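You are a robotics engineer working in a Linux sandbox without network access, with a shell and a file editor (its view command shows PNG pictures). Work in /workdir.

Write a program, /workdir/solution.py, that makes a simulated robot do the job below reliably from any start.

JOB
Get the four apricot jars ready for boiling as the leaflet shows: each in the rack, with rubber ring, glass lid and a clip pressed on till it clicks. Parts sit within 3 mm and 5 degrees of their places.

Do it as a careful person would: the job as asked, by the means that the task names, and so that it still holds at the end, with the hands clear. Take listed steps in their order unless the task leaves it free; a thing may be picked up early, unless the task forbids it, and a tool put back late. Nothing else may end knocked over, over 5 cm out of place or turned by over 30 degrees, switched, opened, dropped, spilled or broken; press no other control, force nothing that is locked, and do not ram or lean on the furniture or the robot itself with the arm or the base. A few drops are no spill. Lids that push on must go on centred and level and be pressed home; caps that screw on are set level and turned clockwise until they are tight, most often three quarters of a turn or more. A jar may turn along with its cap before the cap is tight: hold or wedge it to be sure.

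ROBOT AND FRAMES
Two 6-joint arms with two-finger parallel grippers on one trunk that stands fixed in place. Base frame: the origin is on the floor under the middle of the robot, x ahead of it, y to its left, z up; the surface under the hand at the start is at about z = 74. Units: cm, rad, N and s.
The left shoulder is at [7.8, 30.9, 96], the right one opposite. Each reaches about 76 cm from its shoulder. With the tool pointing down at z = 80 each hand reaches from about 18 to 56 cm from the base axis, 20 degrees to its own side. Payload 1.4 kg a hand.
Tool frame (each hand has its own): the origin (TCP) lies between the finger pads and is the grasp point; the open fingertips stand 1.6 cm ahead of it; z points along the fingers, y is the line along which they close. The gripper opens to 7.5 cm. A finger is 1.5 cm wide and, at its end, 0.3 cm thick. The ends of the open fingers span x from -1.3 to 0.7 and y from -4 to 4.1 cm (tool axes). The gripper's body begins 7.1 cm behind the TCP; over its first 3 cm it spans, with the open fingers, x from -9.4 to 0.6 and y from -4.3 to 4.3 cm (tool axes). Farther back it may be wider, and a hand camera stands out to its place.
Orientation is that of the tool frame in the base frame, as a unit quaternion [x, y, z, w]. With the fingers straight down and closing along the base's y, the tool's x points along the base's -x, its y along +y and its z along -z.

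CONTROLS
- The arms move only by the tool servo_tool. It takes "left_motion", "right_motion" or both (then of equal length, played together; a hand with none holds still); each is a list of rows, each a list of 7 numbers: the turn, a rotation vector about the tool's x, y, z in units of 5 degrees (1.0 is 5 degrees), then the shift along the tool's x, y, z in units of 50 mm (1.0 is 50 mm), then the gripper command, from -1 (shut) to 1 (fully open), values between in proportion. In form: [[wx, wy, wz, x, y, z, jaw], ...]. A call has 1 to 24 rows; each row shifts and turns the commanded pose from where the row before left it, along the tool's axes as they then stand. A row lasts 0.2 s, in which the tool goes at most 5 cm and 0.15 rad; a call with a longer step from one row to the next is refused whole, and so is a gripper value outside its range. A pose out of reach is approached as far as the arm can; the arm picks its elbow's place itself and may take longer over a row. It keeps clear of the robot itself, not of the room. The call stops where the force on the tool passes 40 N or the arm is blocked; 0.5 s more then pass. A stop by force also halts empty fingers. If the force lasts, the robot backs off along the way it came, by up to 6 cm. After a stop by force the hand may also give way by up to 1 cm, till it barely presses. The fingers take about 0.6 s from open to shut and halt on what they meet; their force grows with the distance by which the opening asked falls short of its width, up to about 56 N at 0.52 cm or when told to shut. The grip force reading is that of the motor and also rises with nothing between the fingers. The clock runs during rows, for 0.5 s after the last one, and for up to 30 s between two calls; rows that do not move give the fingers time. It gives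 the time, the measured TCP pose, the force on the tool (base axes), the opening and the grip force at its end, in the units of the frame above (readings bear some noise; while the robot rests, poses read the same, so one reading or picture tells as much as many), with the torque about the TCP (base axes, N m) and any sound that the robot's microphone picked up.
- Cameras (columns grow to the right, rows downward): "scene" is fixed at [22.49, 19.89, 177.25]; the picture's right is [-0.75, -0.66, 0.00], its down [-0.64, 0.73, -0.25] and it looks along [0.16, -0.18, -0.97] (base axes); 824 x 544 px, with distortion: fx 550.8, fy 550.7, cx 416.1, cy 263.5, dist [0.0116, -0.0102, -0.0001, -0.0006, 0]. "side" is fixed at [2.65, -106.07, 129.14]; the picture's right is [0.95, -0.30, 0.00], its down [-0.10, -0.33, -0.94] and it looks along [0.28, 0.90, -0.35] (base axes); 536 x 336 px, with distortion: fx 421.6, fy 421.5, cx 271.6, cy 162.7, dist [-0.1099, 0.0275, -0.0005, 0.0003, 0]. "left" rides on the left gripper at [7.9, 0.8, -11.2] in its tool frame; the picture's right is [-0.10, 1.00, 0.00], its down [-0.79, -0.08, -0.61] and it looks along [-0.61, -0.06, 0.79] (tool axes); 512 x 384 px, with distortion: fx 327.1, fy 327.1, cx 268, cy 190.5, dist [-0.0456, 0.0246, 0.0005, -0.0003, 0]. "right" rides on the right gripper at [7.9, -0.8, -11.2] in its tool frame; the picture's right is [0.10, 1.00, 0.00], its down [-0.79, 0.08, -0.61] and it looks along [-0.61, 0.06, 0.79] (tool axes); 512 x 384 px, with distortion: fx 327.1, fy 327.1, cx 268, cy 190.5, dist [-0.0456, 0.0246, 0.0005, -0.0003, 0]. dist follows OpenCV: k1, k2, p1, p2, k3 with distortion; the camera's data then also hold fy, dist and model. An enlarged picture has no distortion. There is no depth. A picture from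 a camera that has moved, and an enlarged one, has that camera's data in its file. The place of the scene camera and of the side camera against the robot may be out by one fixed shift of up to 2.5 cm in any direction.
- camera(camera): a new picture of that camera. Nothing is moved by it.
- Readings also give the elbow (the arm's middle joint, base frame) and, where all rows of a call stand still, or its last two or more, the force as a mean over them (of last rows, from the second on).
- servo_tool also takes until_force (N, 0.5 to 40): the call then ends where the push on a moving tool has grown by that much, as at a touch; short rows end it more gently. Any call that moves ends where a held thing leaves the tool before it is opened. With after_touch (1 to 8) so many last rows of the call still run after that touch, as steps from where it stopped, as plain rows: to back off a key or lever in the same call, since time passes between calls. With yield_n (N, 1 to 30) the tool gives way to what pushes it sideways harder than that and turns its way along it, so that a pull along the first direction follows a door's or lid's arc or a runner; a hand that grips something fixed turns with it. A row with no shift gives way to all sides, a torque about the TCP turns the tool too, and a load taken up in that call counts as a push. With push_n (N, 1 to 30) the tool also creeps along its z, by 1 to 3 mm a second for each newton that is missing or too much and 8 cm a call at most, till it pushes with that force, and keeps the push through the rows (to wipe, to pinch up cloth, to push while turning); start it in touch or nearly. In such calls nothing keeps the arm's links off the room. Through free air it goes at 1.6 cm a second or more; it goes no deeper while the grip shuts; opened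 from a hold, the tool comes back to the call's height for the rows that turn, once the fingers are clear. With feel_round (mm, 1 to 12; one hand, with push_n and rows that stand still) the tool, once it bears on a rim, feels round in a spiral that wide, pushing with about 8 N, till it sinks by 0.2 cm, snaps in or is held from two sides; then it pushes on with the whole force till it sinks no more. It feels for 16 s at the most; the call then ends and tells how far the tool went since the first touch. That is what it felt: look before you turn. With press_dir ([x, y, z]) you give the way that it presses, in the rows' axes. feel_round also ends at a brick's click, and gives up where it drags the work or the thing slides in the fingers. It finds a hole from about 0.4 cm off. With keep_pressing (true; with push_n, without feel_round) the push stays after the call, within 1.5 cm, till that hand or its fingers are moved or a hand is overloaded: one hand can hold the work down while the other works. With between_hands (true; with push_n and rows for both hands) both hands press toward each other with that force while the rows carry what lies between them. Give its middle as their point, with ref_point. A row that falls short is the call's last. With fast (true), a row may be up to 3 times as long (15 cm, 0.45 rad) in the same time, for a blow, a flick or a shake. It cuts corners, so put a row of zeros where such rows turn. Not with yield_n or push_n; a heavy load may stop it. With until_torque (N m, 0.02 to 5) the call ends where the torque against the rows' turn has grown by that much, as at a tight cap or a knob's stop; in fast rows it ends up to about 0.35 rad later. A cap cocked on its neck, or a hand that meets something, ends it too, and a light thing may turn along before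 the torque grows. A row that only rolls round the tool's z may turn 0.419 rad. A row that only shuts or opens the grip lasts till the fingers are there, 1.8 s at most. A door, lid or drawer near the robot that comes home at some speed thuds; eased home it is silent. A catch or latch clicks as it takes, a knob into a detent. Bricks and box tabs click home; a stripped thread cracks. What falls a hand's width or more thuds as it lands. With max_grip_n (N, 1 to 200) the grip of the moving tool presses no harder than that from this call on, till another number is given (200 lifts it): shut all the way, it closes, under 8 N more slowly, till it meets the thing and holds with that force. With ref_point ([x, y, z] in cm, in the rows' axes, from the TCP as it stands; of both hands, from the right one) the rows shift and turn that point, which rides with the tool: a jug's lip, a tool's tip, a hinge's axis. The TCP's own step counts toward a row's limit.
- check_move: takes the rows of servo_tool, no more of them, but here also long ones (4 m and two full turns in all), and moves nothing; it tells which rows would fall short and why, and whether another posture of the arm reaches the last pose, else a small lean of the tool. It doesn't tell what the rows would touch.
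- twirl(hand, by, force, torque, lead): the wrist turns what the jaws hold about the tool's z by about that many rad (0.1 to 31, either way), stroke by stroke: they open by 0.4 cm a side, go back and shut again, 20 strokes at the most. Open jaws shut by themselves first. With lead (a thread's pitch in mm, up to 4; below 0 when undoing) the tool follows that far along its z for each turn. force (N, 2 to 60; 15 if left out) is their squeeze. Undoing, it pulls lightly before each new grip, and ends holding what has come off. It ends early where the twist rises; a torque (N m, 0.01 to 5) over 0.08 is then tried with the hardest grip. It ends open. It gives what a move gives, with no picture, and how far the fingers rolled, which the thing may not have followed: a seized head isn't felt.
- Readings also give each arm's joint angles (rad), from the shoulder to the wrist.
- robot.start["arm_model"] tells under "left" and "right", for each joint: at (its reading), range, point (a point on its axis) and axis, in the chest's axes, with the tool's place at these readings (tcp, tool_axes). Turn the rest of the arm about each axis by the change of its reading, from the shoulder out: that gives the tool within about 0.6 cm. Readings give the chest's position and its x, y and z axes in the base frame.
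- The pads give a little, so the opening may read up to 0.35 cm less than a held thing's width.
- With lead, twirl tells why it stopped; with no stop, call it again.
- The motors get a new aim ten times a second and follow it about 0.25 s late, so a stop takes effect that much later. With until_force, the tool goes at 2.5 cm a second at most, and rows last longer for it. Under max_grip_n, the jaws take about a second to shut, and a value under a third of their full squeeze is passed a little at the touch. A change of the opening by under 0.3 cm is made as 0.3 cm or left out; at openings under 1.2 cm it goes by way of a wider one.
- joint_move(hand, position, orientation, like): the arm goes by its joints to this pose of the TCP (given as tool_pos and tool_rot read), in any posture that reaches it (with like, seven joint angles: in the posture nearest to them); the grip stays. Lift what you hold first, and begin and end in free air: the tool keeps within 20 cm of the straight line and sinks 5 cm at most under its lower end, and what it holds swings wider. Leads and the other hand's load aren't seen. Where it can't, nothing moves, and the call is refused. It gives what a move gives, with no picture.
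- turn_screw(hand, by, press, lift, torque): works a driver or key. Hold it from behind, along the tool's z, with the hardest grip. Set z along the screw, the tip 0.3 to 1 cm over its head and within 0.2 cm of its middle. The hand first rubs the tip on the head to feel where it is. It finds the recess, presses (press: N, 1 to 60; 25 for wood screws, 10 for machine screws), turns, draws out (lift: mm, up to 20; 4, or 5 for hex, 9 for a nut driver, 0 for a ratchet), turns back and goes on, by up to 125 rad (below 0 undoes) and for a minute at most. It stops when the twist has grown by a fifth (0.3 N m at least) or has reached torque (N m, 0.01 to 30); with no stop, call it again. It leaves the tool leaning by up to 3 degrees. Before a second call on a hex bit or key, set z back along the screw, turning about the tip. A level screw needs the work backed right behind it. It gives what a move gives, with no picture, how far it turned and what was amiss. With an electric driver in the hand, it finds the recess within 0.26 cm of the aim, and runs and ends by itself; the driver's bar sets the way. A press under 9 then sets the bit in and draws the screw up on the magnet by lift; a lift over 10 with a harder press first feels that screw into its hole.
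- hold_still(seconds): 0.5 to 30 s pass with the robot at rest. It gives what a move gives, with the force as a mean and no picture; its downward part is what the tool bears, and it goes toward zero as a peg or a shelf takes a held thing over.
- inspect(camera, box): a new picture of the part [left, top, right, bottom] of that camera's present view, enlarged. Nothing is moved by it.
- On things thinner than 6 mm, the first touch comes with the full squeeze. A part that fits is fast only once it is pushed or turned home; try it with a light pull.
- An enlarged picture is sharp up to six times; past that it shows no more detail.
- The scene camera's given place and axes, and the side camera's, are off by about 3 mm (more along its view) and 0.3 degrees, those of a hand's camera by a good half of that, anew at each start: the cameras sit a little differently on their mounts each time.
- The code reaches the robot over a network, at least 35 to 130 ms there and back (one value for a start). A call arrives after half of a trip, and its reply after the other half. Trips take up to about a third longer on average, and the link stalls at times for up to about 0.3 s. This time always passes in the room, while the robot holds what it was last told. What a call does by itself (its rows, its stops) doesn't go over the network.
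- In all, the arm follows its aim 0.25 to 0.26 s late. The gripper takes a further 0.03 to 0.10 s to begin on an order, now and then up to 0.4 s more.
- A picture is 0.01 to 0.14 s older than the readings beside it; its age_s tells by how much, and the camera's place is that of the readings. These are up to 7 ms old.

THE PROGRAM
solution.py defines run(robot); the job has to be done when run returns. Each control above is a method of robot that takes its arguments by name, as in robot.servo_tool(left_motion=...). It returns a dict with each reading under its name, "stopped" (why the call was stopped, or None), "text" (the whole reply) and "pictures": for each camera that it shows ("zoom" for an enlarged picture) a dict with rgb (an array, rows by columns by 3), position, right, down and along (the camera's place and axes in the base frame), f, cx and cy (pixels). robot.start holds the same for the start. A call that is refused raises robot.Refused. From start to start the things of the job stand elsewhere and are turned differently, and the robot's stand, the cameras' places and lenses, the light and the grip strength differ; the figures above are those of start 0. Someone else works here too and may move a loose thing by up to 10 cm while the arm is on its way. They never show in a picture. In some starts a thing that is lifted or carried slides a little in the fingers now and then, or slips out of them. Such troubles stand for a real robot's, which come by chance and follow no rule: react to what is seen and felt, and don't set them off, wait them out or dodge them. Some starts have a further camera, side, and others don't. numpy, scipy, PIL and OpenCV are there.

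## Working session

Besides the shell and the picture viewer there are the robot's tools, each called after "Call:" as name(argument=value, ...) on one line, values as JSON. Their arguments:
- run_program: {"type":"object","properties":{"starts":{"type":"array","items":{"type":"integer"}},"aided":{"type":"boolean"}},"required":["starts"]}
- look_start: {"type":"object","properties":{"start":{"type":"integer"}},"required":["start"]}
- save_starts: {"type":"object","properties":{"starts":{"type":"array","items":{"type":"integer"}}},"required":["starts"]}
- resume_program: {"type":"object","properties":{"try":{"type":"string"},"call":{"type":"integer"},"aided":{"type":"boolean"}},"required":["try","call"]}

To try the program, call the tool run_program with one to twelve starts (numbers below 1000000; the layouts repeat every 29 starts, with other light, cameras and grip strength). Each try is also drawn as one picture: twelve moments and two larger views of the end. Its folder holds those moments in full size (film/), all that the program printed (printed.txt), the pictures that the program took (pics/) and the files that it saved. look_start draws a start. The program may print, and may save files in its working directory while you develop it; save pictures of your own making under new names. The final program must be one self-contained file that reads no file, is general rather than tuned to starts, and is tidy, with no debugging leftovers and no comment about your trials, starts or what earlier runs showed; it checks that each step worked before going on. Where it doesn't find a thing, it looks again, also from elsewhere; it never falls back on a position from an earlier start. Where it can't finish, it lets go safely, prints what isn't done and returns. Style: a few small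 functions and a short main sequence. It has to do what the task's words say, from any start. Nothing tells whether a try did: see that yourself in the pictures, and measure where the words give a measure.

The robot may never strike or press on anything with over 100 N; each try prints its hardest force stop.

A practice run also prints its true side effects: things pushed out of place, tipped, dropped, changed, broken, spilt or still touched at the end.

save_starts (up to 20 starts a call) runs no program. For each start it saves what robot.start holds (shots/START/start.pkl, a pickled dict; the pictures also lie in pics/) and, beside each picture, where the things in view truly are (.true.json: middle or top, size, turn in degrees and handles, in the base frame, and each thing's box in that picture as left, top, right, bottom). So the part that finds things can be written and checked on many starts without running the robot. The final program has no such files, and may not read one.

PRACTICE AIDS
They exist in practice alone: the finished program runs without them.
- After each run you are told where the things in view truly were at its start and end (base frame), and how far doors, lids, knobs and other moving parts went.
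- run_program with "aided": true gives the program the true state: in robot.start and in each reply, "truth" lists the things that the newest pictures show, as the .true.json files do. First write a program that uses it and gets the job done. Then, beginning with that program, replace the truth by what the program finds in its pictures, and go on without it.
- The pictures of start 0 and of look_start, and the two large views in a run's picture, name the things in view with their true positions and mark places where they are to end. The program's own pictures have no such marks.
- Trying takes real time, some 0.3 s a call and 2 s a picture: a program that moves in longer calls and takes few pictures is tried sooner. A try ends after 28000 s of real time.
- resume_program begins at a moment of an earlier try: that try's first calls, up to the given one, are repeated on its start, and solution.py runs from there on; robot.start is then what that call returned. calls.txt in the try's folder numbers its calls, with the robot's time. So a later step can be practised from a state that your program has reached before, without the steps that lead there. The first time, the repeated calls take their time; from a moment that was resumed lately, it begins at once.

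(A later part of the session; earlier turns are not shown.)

```bash
cd /workdir && cat src/p1_geom.py src/p2_rack.py
```

```text
"""Get four jars ready for boiling: each into the rack, then its rubber ring, its glass lid and its clip.

The fixed camera finds the rack and the parts. Each arm learns its own errors from the rack's holes, looks
closely before it grips or lets go, and checks the result. When a step fails, the hands are cleared, the
table is surveyed again and the step is retried. Lengths are in cm, poses are 4 x 4 matrices.
"""
import collections
import contextlib
import itertools

import cv2
import numpy as np
from numpy.linalg import inv, norm
from scipy.optimize import least_squares
from scipy.spatial import cKDTree
from scipy.spatial.transform import Rotation

X, Y, Z = np.eye(3)
DEG = np.pi / 180
TABLE = 74.0
MAT = TABLE + 0.8
PLATE = TABLE + 0.9


class Trouble(Exception):
    """A step did not work out; the caller looks again and retries."""


# ---------------------------------------------------------------- geometry

def pose(R=np.eye(3), p=(0, 0, 0)):
    T = np.eye(4)
    T[:3, :3], T[:3, 3] = R, p
    return T


def shift(p):
    return pose(p=p)


def rot(vector):
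    return cv2.Rodrigues(np.array(vector, float))[0]


def turn(vector):
    return pose(rot(vector))


def rotvec(T):
    return Rotation.from_matrix(T[:3, :3]).as_rotvec()


def apply(T, points):
    return np.asarray(points) @ T[:3, :3].T + T[:3, 3]


def unit(v):
    return v / (norm(v, axis=-1, keepdims=True) + 1e-12)


def wrap(angle, period=2 * np.pi):
    return (angle + period / 2) % period - period / 2


def heading(v):
    return np.arctan2(v[1], v[0])


def between(A, B, t):
    R = A[:3, :3] @ rot(t * rotvec(A[:3, :3].T @ B[:3, :3]))
    return pose(R, (1 - t) * A[:3, 3] + t * B[:3, 3])


def step_to_zero(errors, count):
    """The small change of so many numbers that best takes out the errors."""
    now = errors(np.zeros(count))
    slopes = np.array([now - errors(nudge) for nudge in np.eye(count) * 1e-4]).T / 1e-4
    return np.linalg.lstsq(slopes, now, rcond=None)[0]


def aim(yaw, lean, p=(0, 0, 0)):
    """Tool pose with the fingers down, leant forward (camera lower) towards the heading yaw."""
    return pose(rot(Z * yaw) @ rot(Y * (np.pi - lean)), p)


# ---------------------------------------------------------------- pictures

class View:
    """A picture together with the pose of its camera."""

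    def __init__(self, picture, T=None, white=(0, 0, 0)):
        self.picture, self.rgb, self.white, self.cache = picture, picture["rgb"], white, {}
        self.f = picture["f"]
        self.K = np.array([[self.f, 0, picture["cx"]], [0, picture.get("fy", self.f), picture["cy"]], [0, 0, 1]])
        self.dist = np.array(picture.get("dist", np.zeros(5)), float)
        self.given = pose(np.array([picture[k] for k in ("right", "down", "along")]).T, picture["position"])
        self.T = self.given if T is None else T

    def project(self, points):
        c = (np.asarray(points) - self.T[:3, 3]) @ self.T[:3, :3]
        depth = np.maximum(c[..., 2], 0.5)
        u, v = c[..., 0] / depth, c[..., 1] / depth
        if self.dist.any():
            k1, k2, p1, p2 = self.dist[:4]
            r2 = np.minimum(u * u + v * v, 2.0)
            k = 1 + r2 * (k1 + k2 * r2)
            u, v = u * k + 2 * p1 * u * v + p2 * (r2 + 2 * u * u), v * k + p1 * (r2 + 2 * v * v) + 2 * p2 * u * v
        return np.stack([u * self.K[0, 0] + self.K[0, 2], v * self.K[1, 1] + self.K[1, 2]], -1)

    def rays(self, pixels):
        flat = cv2.undistortPoints(np.reshape(pixels, (-1, 1, 2)).astype(float), self.K, self.dist)[:, 0]
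        return np.c_[flat, np.ones(len(flat))] @ self.T[:3, :3].T

    def at_height(self, pixels, z):
        d = self.rays(pixels)
        return self.T[:3, 3] + d * ((z - self.T[2, 3]) / d[:, 2])[:, None]

    def inside(self, pixels, border=0):
        h, w = self.rgb.shape[:2]
        return ((pixels >= border) & (pixels <= np.array([w, h]) - 1 - border)).all(-1)

    def scale(self, point):
        """Pixels per cm at a point."""
        return self.f / max((point - self.T[:3, 3]) @ self.T[:3, 2], 1.0)

    def box(self, points):
        h, w = self.rgb.shape[:2]
        pixels = self.project(points)
        low = np.clip(pixels.min(0), 0, [w - 24, h - 24])
        high = np.clip(pixels.max(0), low + 24, [w, h])
        return [int(v) for v in (*low, *high)]

    def plan(self, frame, half, density):
        """The picture redrawn on the xy plane of a frame: column along x, row along y."""
        x, y = [(np.arange(int(2 * h * density)) / density - h) for h in np.broadcast_to(half, 2)]
        grid = np.stack(np.broadcast_arrays(x[None], y[:, None], 0.0), -1)
        pixels = self.project(apply(frame, grid)).astype(np.float32)
        return cv2.remap(self.rgb, pixels[..., 0], pixels[..., 1], cv2.INTER_LINEAR)


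# ---------------------------------------------------------------- the rack's holes

PITCH = np.array([1.6, 1.4])
PATTERN_RADIUS = 10.3
HOLES = np.array([(i + j % 2 / 2, j) for i in range(-8, 9) for j in range(-8, 9)]) * PITCH
HOLES = HOLES[norm(HOLES, axis=1) < PATTERN_RADIUS]
DISC = np.c_[HOLES, np.zeros(len(HOLES))]
HOLDERS = np.array([(x, y, 0.0) for x in (-5.0, 5.0) for y in (-5.0, 5.0)])


def dark_dots(view, frame, half, density=20, roundness=0.95):
    """Centres (frame's xy) of the dark spots that are as large as the rack's holes."""
    grey = cv2.GaussianBlur(cv2.cvtColor(view.plan(frame, half, density), cv2.COLOR_RGB2GRAY), (0, 0), 0.04 * density)
    size = int(1.0 * density) | 1
    ground = cv2.morphologyEx(grey, cv2.MORPH_CLOSE, cv2.getStructuringElement(cv2.MORPH_ELLIPSE, (size, size)))
    dots = []
    for outline in cv2.findContours(np.uint8(grey < 0.7 * ground), cv2.RETR_LIST, cv2.CHAIN_APPROX_NONE)[0]:
        m = cv2.moments(outline)
        if 0.1 < m["m00"] / density ** 2 < 0.6:
            small, large = np.linalg.eigvalsh([[m["mu20"], m["mu11"]], [m["mu11"], m["mu02"]]])
            if small > 0.45 * large and m["m00"] ** 2 > roundness * 4 * np.pi * np.sqrt(small * large):
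                dots.append((m["m10"] / m["m00"], m["m01"] / m["m00"]))
    return np.reshape(dots, (-1, 2)) / density - half


def nearest_knot(points):
    row = np.round(points[:, 1] / PITCH[1])
    column = np.round(points[:, 0] / PITCH[0] - row % 2 / 2) + row % 2 / 2
    return np.c_[column, row] * PITCH


def grow_lattice(dots, seed):
    """Knots of the hole pattern, counted from the seed, for the dots that belong to it."""
    flat = dots - dots[seed]
    distance = norm(flat, axis=1)
    for reach in (2.0, 3.6, 5.5, 8, 12, 25):
        knots = nearest_knot(flat)
        good = (distance < reach) & (norm(knots - flat, axis=1) < (0.4 if reach < 3 else 0.25))
        if good.sum() < 3:
            break
        terms = np.c_[dots, np.ones(len(dots))]
        if good.sum() >= 20:
            terms = np.c_[terms, dots ** 2, dots.prod(1)]
        flat = terms @ np.linalg.lstsq(terms[good], knots[good], rcond=None)[0]
    knots = nearest_knot(flat)
    return knots, (norm(knots - flat, axis=1) < 0.12) & good


def match_holes(view, rack, trust):
    """Holes (rack frame) and their pixels. The less the trust in the view's pose, the more the pattern's rim counts."""
    dots = dark_dots(view, rack, 17.0)
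    if len(dots) < 8:
        return None
    gaps = cKDTree(dots).query(dots, 5)[0][:, 1:]
    seeds = np.argsort(np.abs(gaps - 1.6).sum(1))[:4]
    knots, good, seed = max(((*grow_lattice(dots, s), s) for s in seeds), key=lambda grown: grown[1].sum())
    if good.sum() < 8:
        return None
    knots, dots = knots[good], dots[good]
    offset = np.median(dots - knots, axis=0)
    knots = knots + max(HOLES, key=lambda hole: (norm(knots + hole, axis=1) < PATTERN_RADIUS).sum()
                        - trust * norm(hole - offset))
    keep = norm(knots, axis=1) < PATTERN_RADIUS
    lifted = np.zeros((keep.sum(), 1))
    return np.c_[knots[keep], lifted], view.project(apply(rack, np.c_[dots[keep], lifted]))


def camera_from_holes(view, rack, holes, pixels):
    """The camera pose that explains the pixels, and the weight (6 x 6) of a turn and shift in its own axes."""
    points = apply(rack, holes)

    def errors(x):
        return (View(view.picture, view.T @ pose(rot(x[:3]), x[3:])).project(points) - pixels).ravel()

    fit = least_squares(errors, np.zeros(6), loss="soft_l1", f_scale=0.3)
    return view.T @ pose(rot(fit.x[:3]), fit.x[3:]), fit.jac.T @ fit.jac / max(0.25, fit.fun.std()) ** 2


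def rough_rack(view):
    """Middle of the densest patch of holes in a whole picture."""
    frame, half = shift((45, 10, PLATE)), np.array([36.0, 50.0])
    dots = dark_dots(view, frame, half, density=12, roundness=0.9)
    if len(dots) < 30:
        return None
    tree = cKDTree(dots)
    dots = dots[(np.abs(tree.query(dots, 4)[0][:, 1:] - 1.6) < 0.25).all(1)]
    if len(dots) < 15:
        return None
    crowd = max(cKDTree(dots).query_ball_point(dots, 11), key=len)
    return apply(frame, np.r_[(dots[crowd].min(0) + dots[crowd].max(0)) / 2, 0])


def fit_rack(view, middle):
    """Rack pose (x from handle to handle) as seen from a camera of known attitude; its height is left free."""
    dots = dark_dots(view, shift(middle), 14.0)
    if len(dots) < 20:
        return None
    pairs = cKDTree(dots).query_pairs(1.9, output_type="ndarray")
    steps = dots[pairs[:, 0]] - dots[pairs[:, 1]]
    yaw = np.angle(np.exp(6j * heading(steps.T)).sum()) / 6
    fits = []
    for start in yaw + np.arange(3) * 60 * DEG:
        match = match_holes(view, pose(rot(Z * start), middle), trust=0.05)
        if match is not None and len(match[0]) >= 20:
            holes, pixels = match
            fit = least_squares(lambda x: (view.project(apply(pose(rot(Z * x[3]), x[:3]), holes)) - pixels).ravel(),
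                                np.r_[middle, start], loss="soft_l1", f_scale=0.5)
            fits.append((fit.cost / len(holes), pose(rot(Z * fit.x[3]), fit.x[:3])))
    return min(fits, key=lambda f: f[0])[1] if fits else None
```

```bash
cd /workdir && cat src/p5_see.py src/p6_survey.py
```

```text
# ---------------------------------------------------------------- fitting outlines to pictures

# Round edges: radius, height, and which way the two faces beside the edge look (0: seen through glass).
ROUND_EDGES = {
    "jar": [(1.94, 8.4, 0, 0), (1.94, 6.5, 0, 0), (2.87, 7.5, 1, 1), (2.87, 7.0, 1, -1), (2.38, 6.2, 1, 0),
            (2.38, 0.5, 1, -1), (2.77, 0.1, 1, -1)],
    "ring": [(RIM, 0.15, 1, 1), (RIM, -0.15, 1, -1), (RING_HOLE, 0.15, -1, 1), (RING_HOLE, -0.15, -1, -1)],
    "lid": [(2.85, 0.6, 1, 1), (2.85, -0.6, 1, -1), (2.26, 0.6, 0, 0), (2.36, 0.2, 0, 0), (0.77, 0.65, 0, 0)],
}
LID_UNDERSIDE = ROUND_EDGES["lid"][:2] + [(2.36, -0.6, 0, 0), (2.36, 0.2, 0, 0)]
WALLS = {"jar": [(2.77, 0.4, 6.3), (2.38, 0.5, 6.2)], "ring": [], "lid": [(2.85, -0.5, 0.5)]}
# Cylinders (radius, low, high) whose outlines run just inside and just outside a thing's colour.
PAINT = {"jar": [(2.0, 1.0, 5.8), (2.9, -0.1, 6.8)], "ring": [(2.62, 0.05, 0.1), (3.25, -0.2, 0.2)],
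         "lid": [(2.5, 0.3, 0.6), (3.3, -0.6, 0.6)]}
EDGE_LENGTH = {"jar": 60, "ring": 50, "lid": 50, "clip": 30, "fingers": 12}
SHARP_EDGES = {
    "clip": ([polyline(CLIP + Y * y, 0.35) for y in (-STRIP, STRIP)]
             + [polyline([fold - Y * STRIP, fold + Y * STRIP], 0.55) for fold in CLIP]),
    "fingers": [polyline(finger, 0.15) for finger in FINGERS],
}
# How far a fit may turn (rad) and shift (cm) its guess.
CLOSELY, FREELY, ON_THE_TOP = [0.08] * 3 + [0.4] * 3, [0.1] * 3 + [0.5] * 3, [0.1] * 3 + [0.4, 0.4, 0.15]
RANDOM = np.random.default_rng(0)


def ramp(value, low, high):
    return np.clip((value - low) / (high - low), 0, 1)


def tint(rgb, kind, white):
    """How much each pixel has the colour of that kind of thing, from 0 to 1."""
    r, g, b = np.moveaxis(np.log(cv2.GaussianBlur(np.float32(rgb), (0, 0), 0.8) + 8) - np.float32(white), -1, 0)
    if kind == "jar":
        return ramp(r - b, 0.25, 0.45) * ramp(r - g, 0.1, 0.22) * ramp(g - b - 0.45 * (r - g), -0.02, 0.06)
    if kind == "ring":
        return ramp(r - g, 0.35, 0.6) * ramp(g - b - 0.5 * (r - g), 0.05, -0.05)
    if kind == "lid":
        return (ramp(g - (r + b) / 2, 0.04, 0.09) * ramp(g - r, 0.0, 0.08)
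                * ramp(g - b, -0.09, -0.02) * ramp(g - b, 0.45, 0.3))
    if kind == "mat":
        return ramp(b - r, 0.2, 0.32) * ramp(b - g, 0.08, 0.16)
    return np.zeros_like(r)


def edges(rgb):
    """Sharp edges as vectors at twice their angle, faint ones nearly as long as strong ones."""
    logs = cv2.GaussianBlur(np.log(np.float32(rgb) + 20), (0, 0), 0.9)
    gx, gy = [cv2.Sobel(logs, cv2.CV_32F, *order) for order in ((1, 0), (0, 1))]
    field = cv2.GaussianBlur(np.dstack([(gy * gy - gx * gx).sum(2), -2 * (gx * gy).sum(2)]), (0, 0), 0.8)
    energy = norm(field, axis=2)
    floor = 4 * np.median(energy) + 1e-4
    strength = np.sqrt(energy)
    ground = cv2.GaussianBlur(cv2.erode(strength, np.ones((7, 7))), (0, 0), 2)
    crest = np.maximum(strength - ground - 0.5 * np.sqrt(floor), 0)
    return field * (crest / (cv2.dilate(strength, np.ones((5, 5))) + np.sqrt(floor)) * 1.3 / (energy + 1e-9))[..., None]


def arc(eye, radius, z, side, face, rule=np.logical_or):
    points, out = circle(radius, z, int(14 * radius) + 4), circle(1, 0, int(14 * radius) + 4)
    seen = rule(side * ((eye - points) * out).sum(1) >= 0, face * (eye[2] - z) > 0)
    return points[seen], np.cross(Z, out[seen]) * 2 * np.pi * radius / len(points)


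def flanks(eye, radius, low, high):
    """The two straight lines in the outline of a cylinder."""
    if norm(eye[:2]) < 1.2 * radius:
        return []
    feet = [rot(Z * (heading(eye) + sign * np.arccos(radius / norm(eye[:2])))) @ X * radius for sign in (1, -1)]
    return [polyline([foot + Z * low, foot + Z * high], 0.45) for foot in feet]


def outline(kind, eye):
    """Short pieces (middles and spans) of the edges seen from an eye, in the thing's own frame."""
    rounds = LID_UNDERSIDE if kind == "lid" and eye[2] < 0 else ROUND_EDGES.get(kind)
    lines = SHARP_EDGES.get(kind) or ([arc(eye, *edge) for edge in rounds]
                                      + [line for wall in WALLS[kind] for line in flanks(eye, *wall)])
    return [np.concatenate(part) for part in zip(*lines)]


def marks(view, kind, T):
    """Points of a thing at T with what the picture should hold there: two edge terms and the colour."""
    eye = apply(inv(T), view.T[:3, 3])
    points, spans = outline(kind, eye)
    flat, ends = [view.project(apply(T, p)) @ [1, 1j] / view.scale(T[:3, 3]) for p in (points, points + spans)]
    length, way = np.abs(ends - flat), np.exp(1j * np.angle(ends - flat))
    apart = np.complex64((flat - flat[:, None]) / way[:, None])
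    overlap = np.exp(-0.5 * ((apart.real / 0.3) ** 2 + (apart.imag / 0.1) ** 2)) @ length / (0.3 * np.sqrt(2 * np.pi))
    terms = way ** 2 * length / np.maximum(overlap, 1) / EDGE_LENGTH[kind]
    terms = np.c_[terms.real, terms.imag, np.zeros(len(terms))]
    for (radius, low, high), weight in zip(PAINT.get(kind, ()), (0.25, -0.2)):
        lines = [arc(eye, radius, z, 1, face, np.logical_xor) for z, face in ((low, -1), (high, 1))]
        lines += flanks(eye, radius, low, high)
        paint = np.concatenate([line[0] for line in lines])
        points, terms = np.r_[points, paint], np.r_[terms, np.tile(Z * weight / len(paint), (len(paint), 1))]
    return points, np.float32(terms / max(view.inside(view.project(apply(T, points))).mean(), 0.7))


def features(view, kind, blur):
    """The picture's edges and colour, blurred by so many pixels."""
    if "edges" not in view.cache:
        view.cache["edges"] = edges(view.rgb)
    if kind not in view.cache:
        view.cache[kind] = tint(view.rgb, kind, view.white)
    blur = round(max(blur, 0.7), 1)
    if (kind, blur) not in view.cache:
        both = cv2.GaussianBlur(np.float32(np.dstack([view.cache["edges"], view.cache[kind]])), (0, 0), blur)
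        around = cv2.blur(both[..., :2], (int(3 * blur + 6) * 2 + 1,) * 2)
        both[..., :2] = (both[..., :2] - 0.7 * around) * (1 + blur / 4)
        view.cache[kind, blur] = both
    return view.cache[kind, blur]


def fit(view, kind, T, spread, axes=np.eye(3), blurs=(0.12, 0.07, 0.035)):
    """The pose near T that suits the picture best. spread: how far it may be turned and shifted, in the given axes."""
    middle, spread = SHAPE[kind].mean(0), np.asarray(spread, float)
    centre, scale = apply(T, middle), view.scale(apply(T, middle))

    def poses(x):
        R = Rotation.from_rotvec(x[:, :3] @ axes.T).as_matrix() @ T[:3, :3]
        return R, centre + x[:, 3:] @ axes.T - R @ middle

    def rate(x, points, terms, blur):
        R, p = poses(x)
        pixels = np.float32(view.project(points @ R.transpose(0, 2, 1) + p[:, None]))
        found = cv2.remap(features(view, kind, blur * scale), pixels, None, cv2.INTER_LINEAR)
        return found.reshape(len(x), -1) @ terms.ravel() - 0.004 * ((x / spread) ** 2).sum(1)

    mean, found, ray = np.zeros(6), T, unit(centre - view.T[:3, 3]) @ axes
    for blur in blurs:
        model, weight = marks(view, kind, found), np.diag(1 / spread ** 2 + np.repeat([(1.8 / blur) ** 2, 0.05], 3))
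        weight[3:, 3:] += (np.eye(3) - np.outer(ray, ray) * (1 - (3.5 * scale / view.f) ** 2)) / (1.5 * blur) ** 2
        root = np.linalg.cholesky(inv(weight))
        for _ in range(5):
            x = mean + np.r_[np.zeros((1, 6)), RANDOM.standard_normal((99, 6))] @ root.T
            best = x[np.argsort(-rate(x, *model, blur))[:10]]
            moves, mean = best - mean, best.mean(0)
            root = np.linalg.cholesky(0.7 * moves.T @ moves / len(best) + 0.22 * root @ root.T)
        found = pose(*[part[0] for part in poses(mean[None])])
    points, terms = marks(view, kind, found)
    painted = np.float32(view.project(apply(found, points[terms[:, 2] > 0])))
    colour = cv2.remap(view.cache[kind], painted[None], None, cv2.INTER_LINEAR).mean() if kind in PAINT else 1.0
    return Thing(kind, found, rate(mean[None], points, terms, blurs[-1])[0], colour)


def rests(kind):
    """The ways in which a thing can lie on a level top."""
    if kind == "clip":
        return ([rot(Z * yaw * DEG) @ rot(X * roll * DEG) for yaw in range(0, 360, 12) for roll in (68, 90, 112)]
                + [rot(Z * yaw * DEG) @ rot(X * roll * DEG) for yaw in range(0, 180, 12) for roll in (0, 180)])
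    leaning = [rot(axis * 13 * DEG) for axis in circle(1, 0, 8)]
    return [np.eye(3)] + leaning + [rot(axis * np.pi / 2) for axis in circle(1, 0, 30) if kind == "jar"]


def resting(kind, R, spot):
    points = SHAPE[kind] @ R.T
    return pose(R, spot - np.r_[points.mean(0)[:2], points[:, 2].min()])


def likeliest_of(things):
    return max(things, key=lambda thing: thing.score)


def search(view, kind, guesses, within, spread, keep=8):
    """Slide each guessed pose over the picture by up to so many cm, then fit the best of them."""
    centre = apply(guesses[0], SHAPE[kind].mean(0))
    step = 0.16 * view.scale(centre)
    size, free = 41, int(within / 0.16)
    grid = np.stack(np.meshgrid(*[np.arange(-size - free, size + free + 1)] * 2), -1) * step + view.project(centre)
    patch = cv2.remap(features(view, kind, 1.1 * step), np.float32(grid), None, cv2.INTER_LINEAR)
    found = []
    for T in guesses:
        points, terms = marks(view, kind, T)
        cells = np.round((view.project(apply(T, points)) - view.project(centre)) / step).astype(int)
        cells = np.clip(cells, -size, size) + size
        template = np.zeros((2 * size + 1, 2 * size + 1, 3), np.float32)
        np.add.at(template, (cells[:, 1], cells[:, 0]), terms)
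        _, score, _, place = cv2.minMaxLoc(cv2.matchTemplate(patch, template, cv2.TM_CCORR))
        middle = apply(T, SHAPE[kind].mean(0))
        slid = view.at_height(view.project(middle) + (np.array(place) - free) * step, middle[2])[0]
        found.append((score, shift(slid - middle) @ T))
    found.sort(key=lambda f: -f[0])
    rough = [fit(view, kind, T, spread, blurs=(0.12, 0.07)) for _, T in found[:keep]]
    rough.sort(key=lambda thing: -thing.score)
    return likeliest_of(fit(view, kind, thing.T, spread, blurs=(0.06, 0.035)) for thing in rough[:2])


def glass_beyond(view, jar, way):
    """How green the picture is just beyond the fruit, that way along a lying jar's axis."""
    ray = unit(jar.middle - view.T[:3, 3])
    across = unit(np.cross(ray, way * jar.T[:3, 2]))
    strip = view.plan(pose(np.c_[np.cross(across, ray), across, ray], jar.middle), (10, 0.9), 10)
    r, g, b = (np.log(np.float32(strip) + 8).mean(0) - view.white).T
    bare = (r - g)[100:165] < 0.4 * np.median((r - g)[85:115])
    green = (g - (r + b) / 2)[100 + np.argmax(np.convolve(bare, np.ones(8), "valid") == 8):]
    return green[7:14].mean() - 0.5 * green[25:32].mean()


def right_way_round(view, jar):
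    """A jar on its side looks much the same either way round, but more glass shows at its mouth."""
    hinge, way = shift(apply(jar.T, Z * 3.35)), np.pi * (glass_beyond(view, jar, -1) > glass_beyond(view, jar, 1))
    across = unit(np.cross(Z, jar.T[:3, 2]))
    guesses = [hinge @ turn(across * (way + tip)) @ inv(hinge) @ jar.T for tip in (0, 0.17, -0.17)]
    return search(view, "jar", guesses, 1.0, FREELY)


# ---------------------------------------------------------------- the survey of the table

KINDS = ("jar", "ring", "lid", "clip")
SURE = 0.22
LIKELY = {"jar": 0.33, "ring": 0.3, "lid": 0.27, "clip": 0.23}
MAP_MIDDLE, MAP_HALF, MAP_DENSITY = np.array([49.0, 7.0]), np.array([33.0, 57.0]), 6
FOOTPRINT = {"jar": (0, 2.4), "ring": (2.3, 2.9), "lid": (0, 2.8), "clip": (0, 3.0)}
MID_HEIGHT = {"jar": MAT + 4.2, "ring": MAT + 1.15, "lid": MAT + 0.5, "clip": MAT + 0.5}


def table_map(view, z):
    return view.plan(shift((*MAP_MIDDLE, z)), MAP_HALF, MAP_DENSITY)


def to_cells(points):
    return np.int32((np.reshape(points, (-1, 3))[:, :2] - MAP_MIDDLE + MAP_HALF) * MAP_DENSITY)


def from_cell(cell, z):
    return np.r_[np.array(cell) / MAP_DENSITY + MAP_MIDDLE - MAP_HALF, z]


def disc(radius):
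    return cv2.getStructuringElement(cv2.MORPH_ELLIPSE, (2 * int(radius * MAP_DENSITY) + 1,) * 2)


def blank(image, points, radii):
    for cell, radius in zip(to_cells(points).tolist(), np.broadcast_to(radii, len(points))):
        cv2.circle(image, cell, int(radius * MAP_DENSITY), 0, -1)
    return image


def white_of(view, rack):
    """The colour cast of a camera, read off the steel rack."""
    plate = view.plan(rack, 8, 4).reshape(-1, 3).astype(float)
    logs = np.log(plate[(plate.max(1) > 40) & (plate.max(1) < 245)] + 8)
    return np.median(logs - logs.mean(1, keepdims=True), 0) if len(logs) else np.zeros(3)


def blue_patches(rgb, white):
    """Convex outlines of the large blue patches in a map."""
    blue = np.uint8((tint(rgb, "mat", white) > 0.5) & (np.ptp(rgb, axis=2) > 6))
    for step, radius in ((cv2.MORPH_OPEN, 0.4), (cv2.MORPH_CLOSE, 3.0)):
        blue = cv2.morphologyEx(blue, step, disc(radius))
    patches = cv2.findContours(blue, cv2.RETR_EXTERNAL, cv2.CHAIN_APPROX_SIMPLE)[0]
    return [hull for hull in map(cv2.convexHull, patches) if cv2.contourArea(hull) > 150 * MAP_DENSITY ** 2]


def find_mats(view):
    """Frames and half sizes of the blue mats."""
    return [(pose(rot(Z * angle * DEG), from_cell(middle, MAT)), np.array(size) / MAP_DENSITY / 2)
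            for middle, size, angle in map(cv2.minAreaRect, blue_patches(table_map(view, MAT), view.white))]


def find_leaflet(view, rack):
    """Points on the leaflet, which leans back from the nearest long straight edge beyond the rack."""
    half, density, lines = np.array([11.0, 42.0]), 4, []
    for yaw in np.arange(-16, 17) * DEG:
        frame = pose(rot(Z * yaw), (rack[0, 3] + 22, rack[1, 3], TABLE))
        grey = np.log(np.float32(view.plan(frame, half, density)).mean(2) + 8)
        step = cv2.dilate(np.abs(cv2.blur(cv2.Sobel(grey, cv2.CV_32F, 1, 0), (1, 5))), np.ones((1, 2)))
        cover = cv2.blur(ramp(step, 0.1, 0.25), (1, 40 * density), borderType=cv2.BORDER_CONSTANT)
        _, score, _, place = cv2.minMaxLoc(cover - np.float32(0.015 * np.arange(cover.shape[1]) / density))
        lines.append((score, frame @ shift(np.r_[np.array(place) / density - half, 0])))
    foot = max(lines, key=lambda line: line[0])[1]
    return apply(foot, [(0.45 * z, y, z) for z in np.arange(0, 30, 1.8) for y in np.arange(-22, 23, 1.8)])


def fence(mats):
    """Points that keep the hands from whatever stands beyond the two ends of the table."""
    ends = [y for frame, half in mats for y in apply(frame, CUBE * np.r_[half, 0])[:, 1]]
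    ends = (min(ends) - 20, max(ends) + 20) if len(mats) == 2 else ()
    return np.reshape(list(itertools.product(range(43, 80, 3), ends, range(78, 110, 3))), (-1, 3))


def table_top(rgb, white):
    """Which cells of a map show the pale table, a mat, or something on them."""
    logs = np.log(cv2.GaussianBlur(np.float32(rgb), (0, 0), 1) + 8)
    change = logs - np.median(logs[logs.mean(2) >= np.median(logs[rgb.any(2)].mean(1))], 0)
    pale = np.uint8((change.mean(2) > -0.55) & (np.ptp(change, axis=2) < 0.22))
    patches = cv2.connectedComponents(cv2.morphologyEx(pale, cv2.MORPH_OPEN, disc(0.8)))[1]
    sizes = np.bincount(patches[patches > 0], minlength=1)
    top = np.uint8(sizes[patches] > 0.2 * sizes.max())
    for mat in blue_patches(rgb, white):
        cv2.fillConvexPoly(top, mat, 1)
    return cv2.erode(cv2.morphologyEx(np.pad(top, 40), cv2.MORPH_CLOSE, disc(5.0)), disc(0.6))[40:-40, 40:-40]


def hints(view, kind):
    """How much each cell of the map speaks for that kind of thing: its colour, or for a clip its corners."""
    rgb = table_map(view, MID_HEIGHT[kind])
    if kind != "clip":
        return np.float32(tint(rgb, kind, view.white) * table_top(rgb, view.white))
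    grey = cv2.GaussianBlur(np.log(np.float32(rgb).mean(2) + 20), (0, 0), 0.7)
    return np.clip(np.sqrt(np.abs(cv2.cornerMinEigenVal(grey, 7))), 0, 0.06) * table_top(rgb, view.white)


def likeliest(view, kind, hint, known, doubted):
    """The place that looks most like that kind of thing, apart from where known points show and doubted places."""
    eye, z = view.T[:3, 3], MID_HEIGHT[kind]
    known = known[known[:, 2] < eye[2] - 5]
    growth = (z - eye[2]) / (known[:, 2] - eye[2])
    blank(hint, eye + (known - eye) * growth[:, None], 1.3 * np.maximum(growth - 0.1, 1))
    reach = np.hypot(*np.mgrid[-20:21, -20:21]) / MAP_DENSITY
    evidence = cv2.filter2D(hint, -1, np.float32((reach >= FOOTPRINT[kind][0]) & (reach <= FOOTPRINT[kind][1])))
    return from_cell(cv2.minMaxLoc(blank(evidence, doubted, 2.5))[3], z)


class SceneCamera:
    """The fixed camera. The room's frame is its own, set to the height at which the rack stands."""

    def __init__(self, robot):
        self.robot, self.lift, self.white, self.wide = robot, 0.0, np.zeros(3), None

    def look(self, points=None):
        """A picture, enlarged on the given points."""
        if points is None:
            view = self.wide = View(self.robot.camera(camera="scene")["pictures"]["scene"])
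        else:
            view = View(self.robot.inspect(camera="scene", box=self.wide.box(points))["pictures"]["zoom"])
        view.T, view.white = shift(Z * self.lift) @ view.given, self.white
        return view


class Room:
    """What is known of the table and the things on it."""

    def __init__(self, robot):
        self.scene, self.left, self.right = SceneCamera(robot), Arm(robot, "left"), Arm(robot, "right")
        self.left.other, self.right.other = self.right, self.left
        self.rack, self.things, self.mats, self.pegs, self.fixtures = None, [], [], [], np.zeros((0, 3))
        self.failures, self.touched, self.unease = collections.deque(maxlen=6), set(), 0.0

    def floor(self, points):
        """Height of whatever lies flat under the points."""
        heights = np.full(np.shape(points)[:-1], TABLE)
        for frame, half in self.mats:
            heights[(np.abs((points - frame[:3, 3]) @ frame[:3, :2]) < half).all(-1)] = MAT
        heights[norm((points - self.rack[:3, 3])[..., :2], axis=-1) < 11.3] = PLATE
        return heights

    def obstacles(self, *but):
        trunk = TRUNK + (self.left.error + self.right.error)[9:12] / 2
        return np.concatenate([trunk, self.fixtures, apply(self.rack, RACK_SHAPE)]
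                              + [thing.points for thing in self.things if thing not in but])

    def stack(self, holder):
        return [thing for thing in self.things if thing.holder == holder]

    def due(self, holder):
        """The kind of thing that comes next in a holder; None when it is complete."""
        return (*KINDS, None)[len(self.stack(holder))]

    def beneath(self, point):
        """The seated things right under a point."""
        return [thing for thing in self.things if thing.holder is not None and norm((thing.middle - point)[:2]) < 4.5]

    def loose(self, kind):
        return [thing for thing in self.things if thing.kind == kind and thing.holder is None]

    def missing(self, kind):
        return len(HOLDERS) - sum(thing.kind == kind for thing in self.things)

    def seat(self, kind, holder):
        """Where that kind of thing belongs in a holder: on the axis of the jar, if that is there."""
        T, stack = self.rack @ shift(HOLDERS[holder] + Z * SEAT[kind]), self.stack(holder)
        return pose(T[:3, :3], np.r_[stack[0].T[:2, 3], T[2, 3]]) if stack else T

    def settle(self, thing, holder):
        """Note that a thing sits in its seat."""
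        thing.T, thing.holder = self.seat(thing.kind, holder), holder
        self.touched.discard(holder)

    def doubt(self, holder):
        """Note that the top part in a holder may have come loose."""
        for thing in self.stack(holder)[-1:]:
            thing.holder = None
            self.touched.add(holder)

    def believes(self, thing):
        """Whether a thing shows well enough. Where one has lately been sought in vain, it has to show better."""
        doubts = sum(clash(thing, other) for other in self.failures if other.kind == thing.kind)
        crowded = any(clash(thing, other) for other in self.things)
        return thing.score > LIKELY[thing.kind] + 0.08 * doubts and not crowded

    def find_rack(self):
        wide = self.scene.look()
        for middle in (rough_rack(wide), None if self.rack is None else self.rack[:3, 3]):
            rack = None if middle is None else fit_rack(self.scene.look(middle + CUBE * [13, 13, 1]), middle)
            if rack is not None:
                break
        else:
            raise Trouble("the rack is not in sight")
        if self.rack is None:
            self.scene.lift, self.scene.white = PLATE - rack[2, 3], white_of(wide, rack)
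            self.rack = shift(Z * self.scene.lift) @ rack
            self.scene.look()
            return
        rack = pose(rack[:3, :3], wide.at_height(wide.project(rack[:3, 3]), PLATE)[0])
        rack = rack if rack[:3, 0] @ self.rack[:3, 0] > 0 else rack @ turn(Z * np.pi)
        for thing in self.things:
            thing.T = rack @ inv(self.rack) @ thing.T
        self.rack = rack

    def identify(self, camera, kinds, spot):
        """Note the thing of one of these kinds that rests about there; tells whether the camera shows a new one."""
        view = camera.look(spot + Z * 2.5 + CUBE * [6.5, 6.5, 2.5])
        thing = likeliest_of(search(view, kind, [resting(kind, R, spot + Z * (kind == "ring")) for R in rests(kind)],
                                    2.5, ON_THE_TOP) for kind in kinds)
        if not self.believes(thing):
            return False
        self.things.append(right_way_round(view, thing) if thing.kind == "jar" and lying(thing) else thing)
        return True

    def find(self, camera, wide, kinds, tries):
        """Look closely at the likeliest places in a whole picture, till all things of these kinds are known."""
        hint, doubted = hints(wide, kinds[-1]), []
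        hands = [apply(arm.T, HAND_SHAPE) for arm in (self.left, self.right)]
        busy = [apply(self.rack, 1.1 * DISC)] + self.pegs if "clip" in kinds else []
        while any(map(self.missing, kinds)) and len(doubted) < tries:
            place = likeliest(wide, kinds[-1], hint, np.concatenate([self.obstacles()] + hands + busy), doubted)
            if not self.identify(camera, list(filter(self.missing, kinds)), np.r_[place[:2], self.floor(place)]):
                doubted.append(place)

    def scan(self, camera, wide, tries):
        """Search a whole picture for the missing things. The rings that are found first show where their pegs stand."""
        for kinds in (["ring"], ["ring", "jar"], ["lid"], KINDS):
            if any(map(self.missing, kinds)):
                self.find(camera, wide, kinds, tries * (1 + ("clip" in kinds)))
            for ring in self.loose("ring"):
                if len(self.pegs) < len(HOLDERS) and all(norm(peg.mean(0) - ring.middle) > 4 for peg in self.pegs):
                    self.pegs.append(ring.points)

    def survey(self):
        """Find the rack, the mats, the leaflet and the loose things anew. The arms have to be parked."""
        former = [thing for thing in self.things if thing.holder is None and not self.beneath(thing.middle)]
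        self.things = [thing for thing in self.things if thing.holder is not None]
        self.find_rack()
        if not self.mats:
            self.mats = find_mats(self.scene.wide)
            self.fixtures = np.r_[find_leaflet(self.scene.wide, self.rack), fence(self.mats)]
        for holder in self.touched:
            kind = self.due(holder)
            self.identify(self.scene, [kind], Thing(kind, self.seat(kind, holder)).foot - Z * (kind == "ring"))
        for thing in former:
            if self.missing(thing.kind):
                self.identify(self.scene, [thing.kind], np.r_[thing.middle[:2], self.floor(thing.middle)])
        self.scan(self.scene, self.scene.wide, 3)
```

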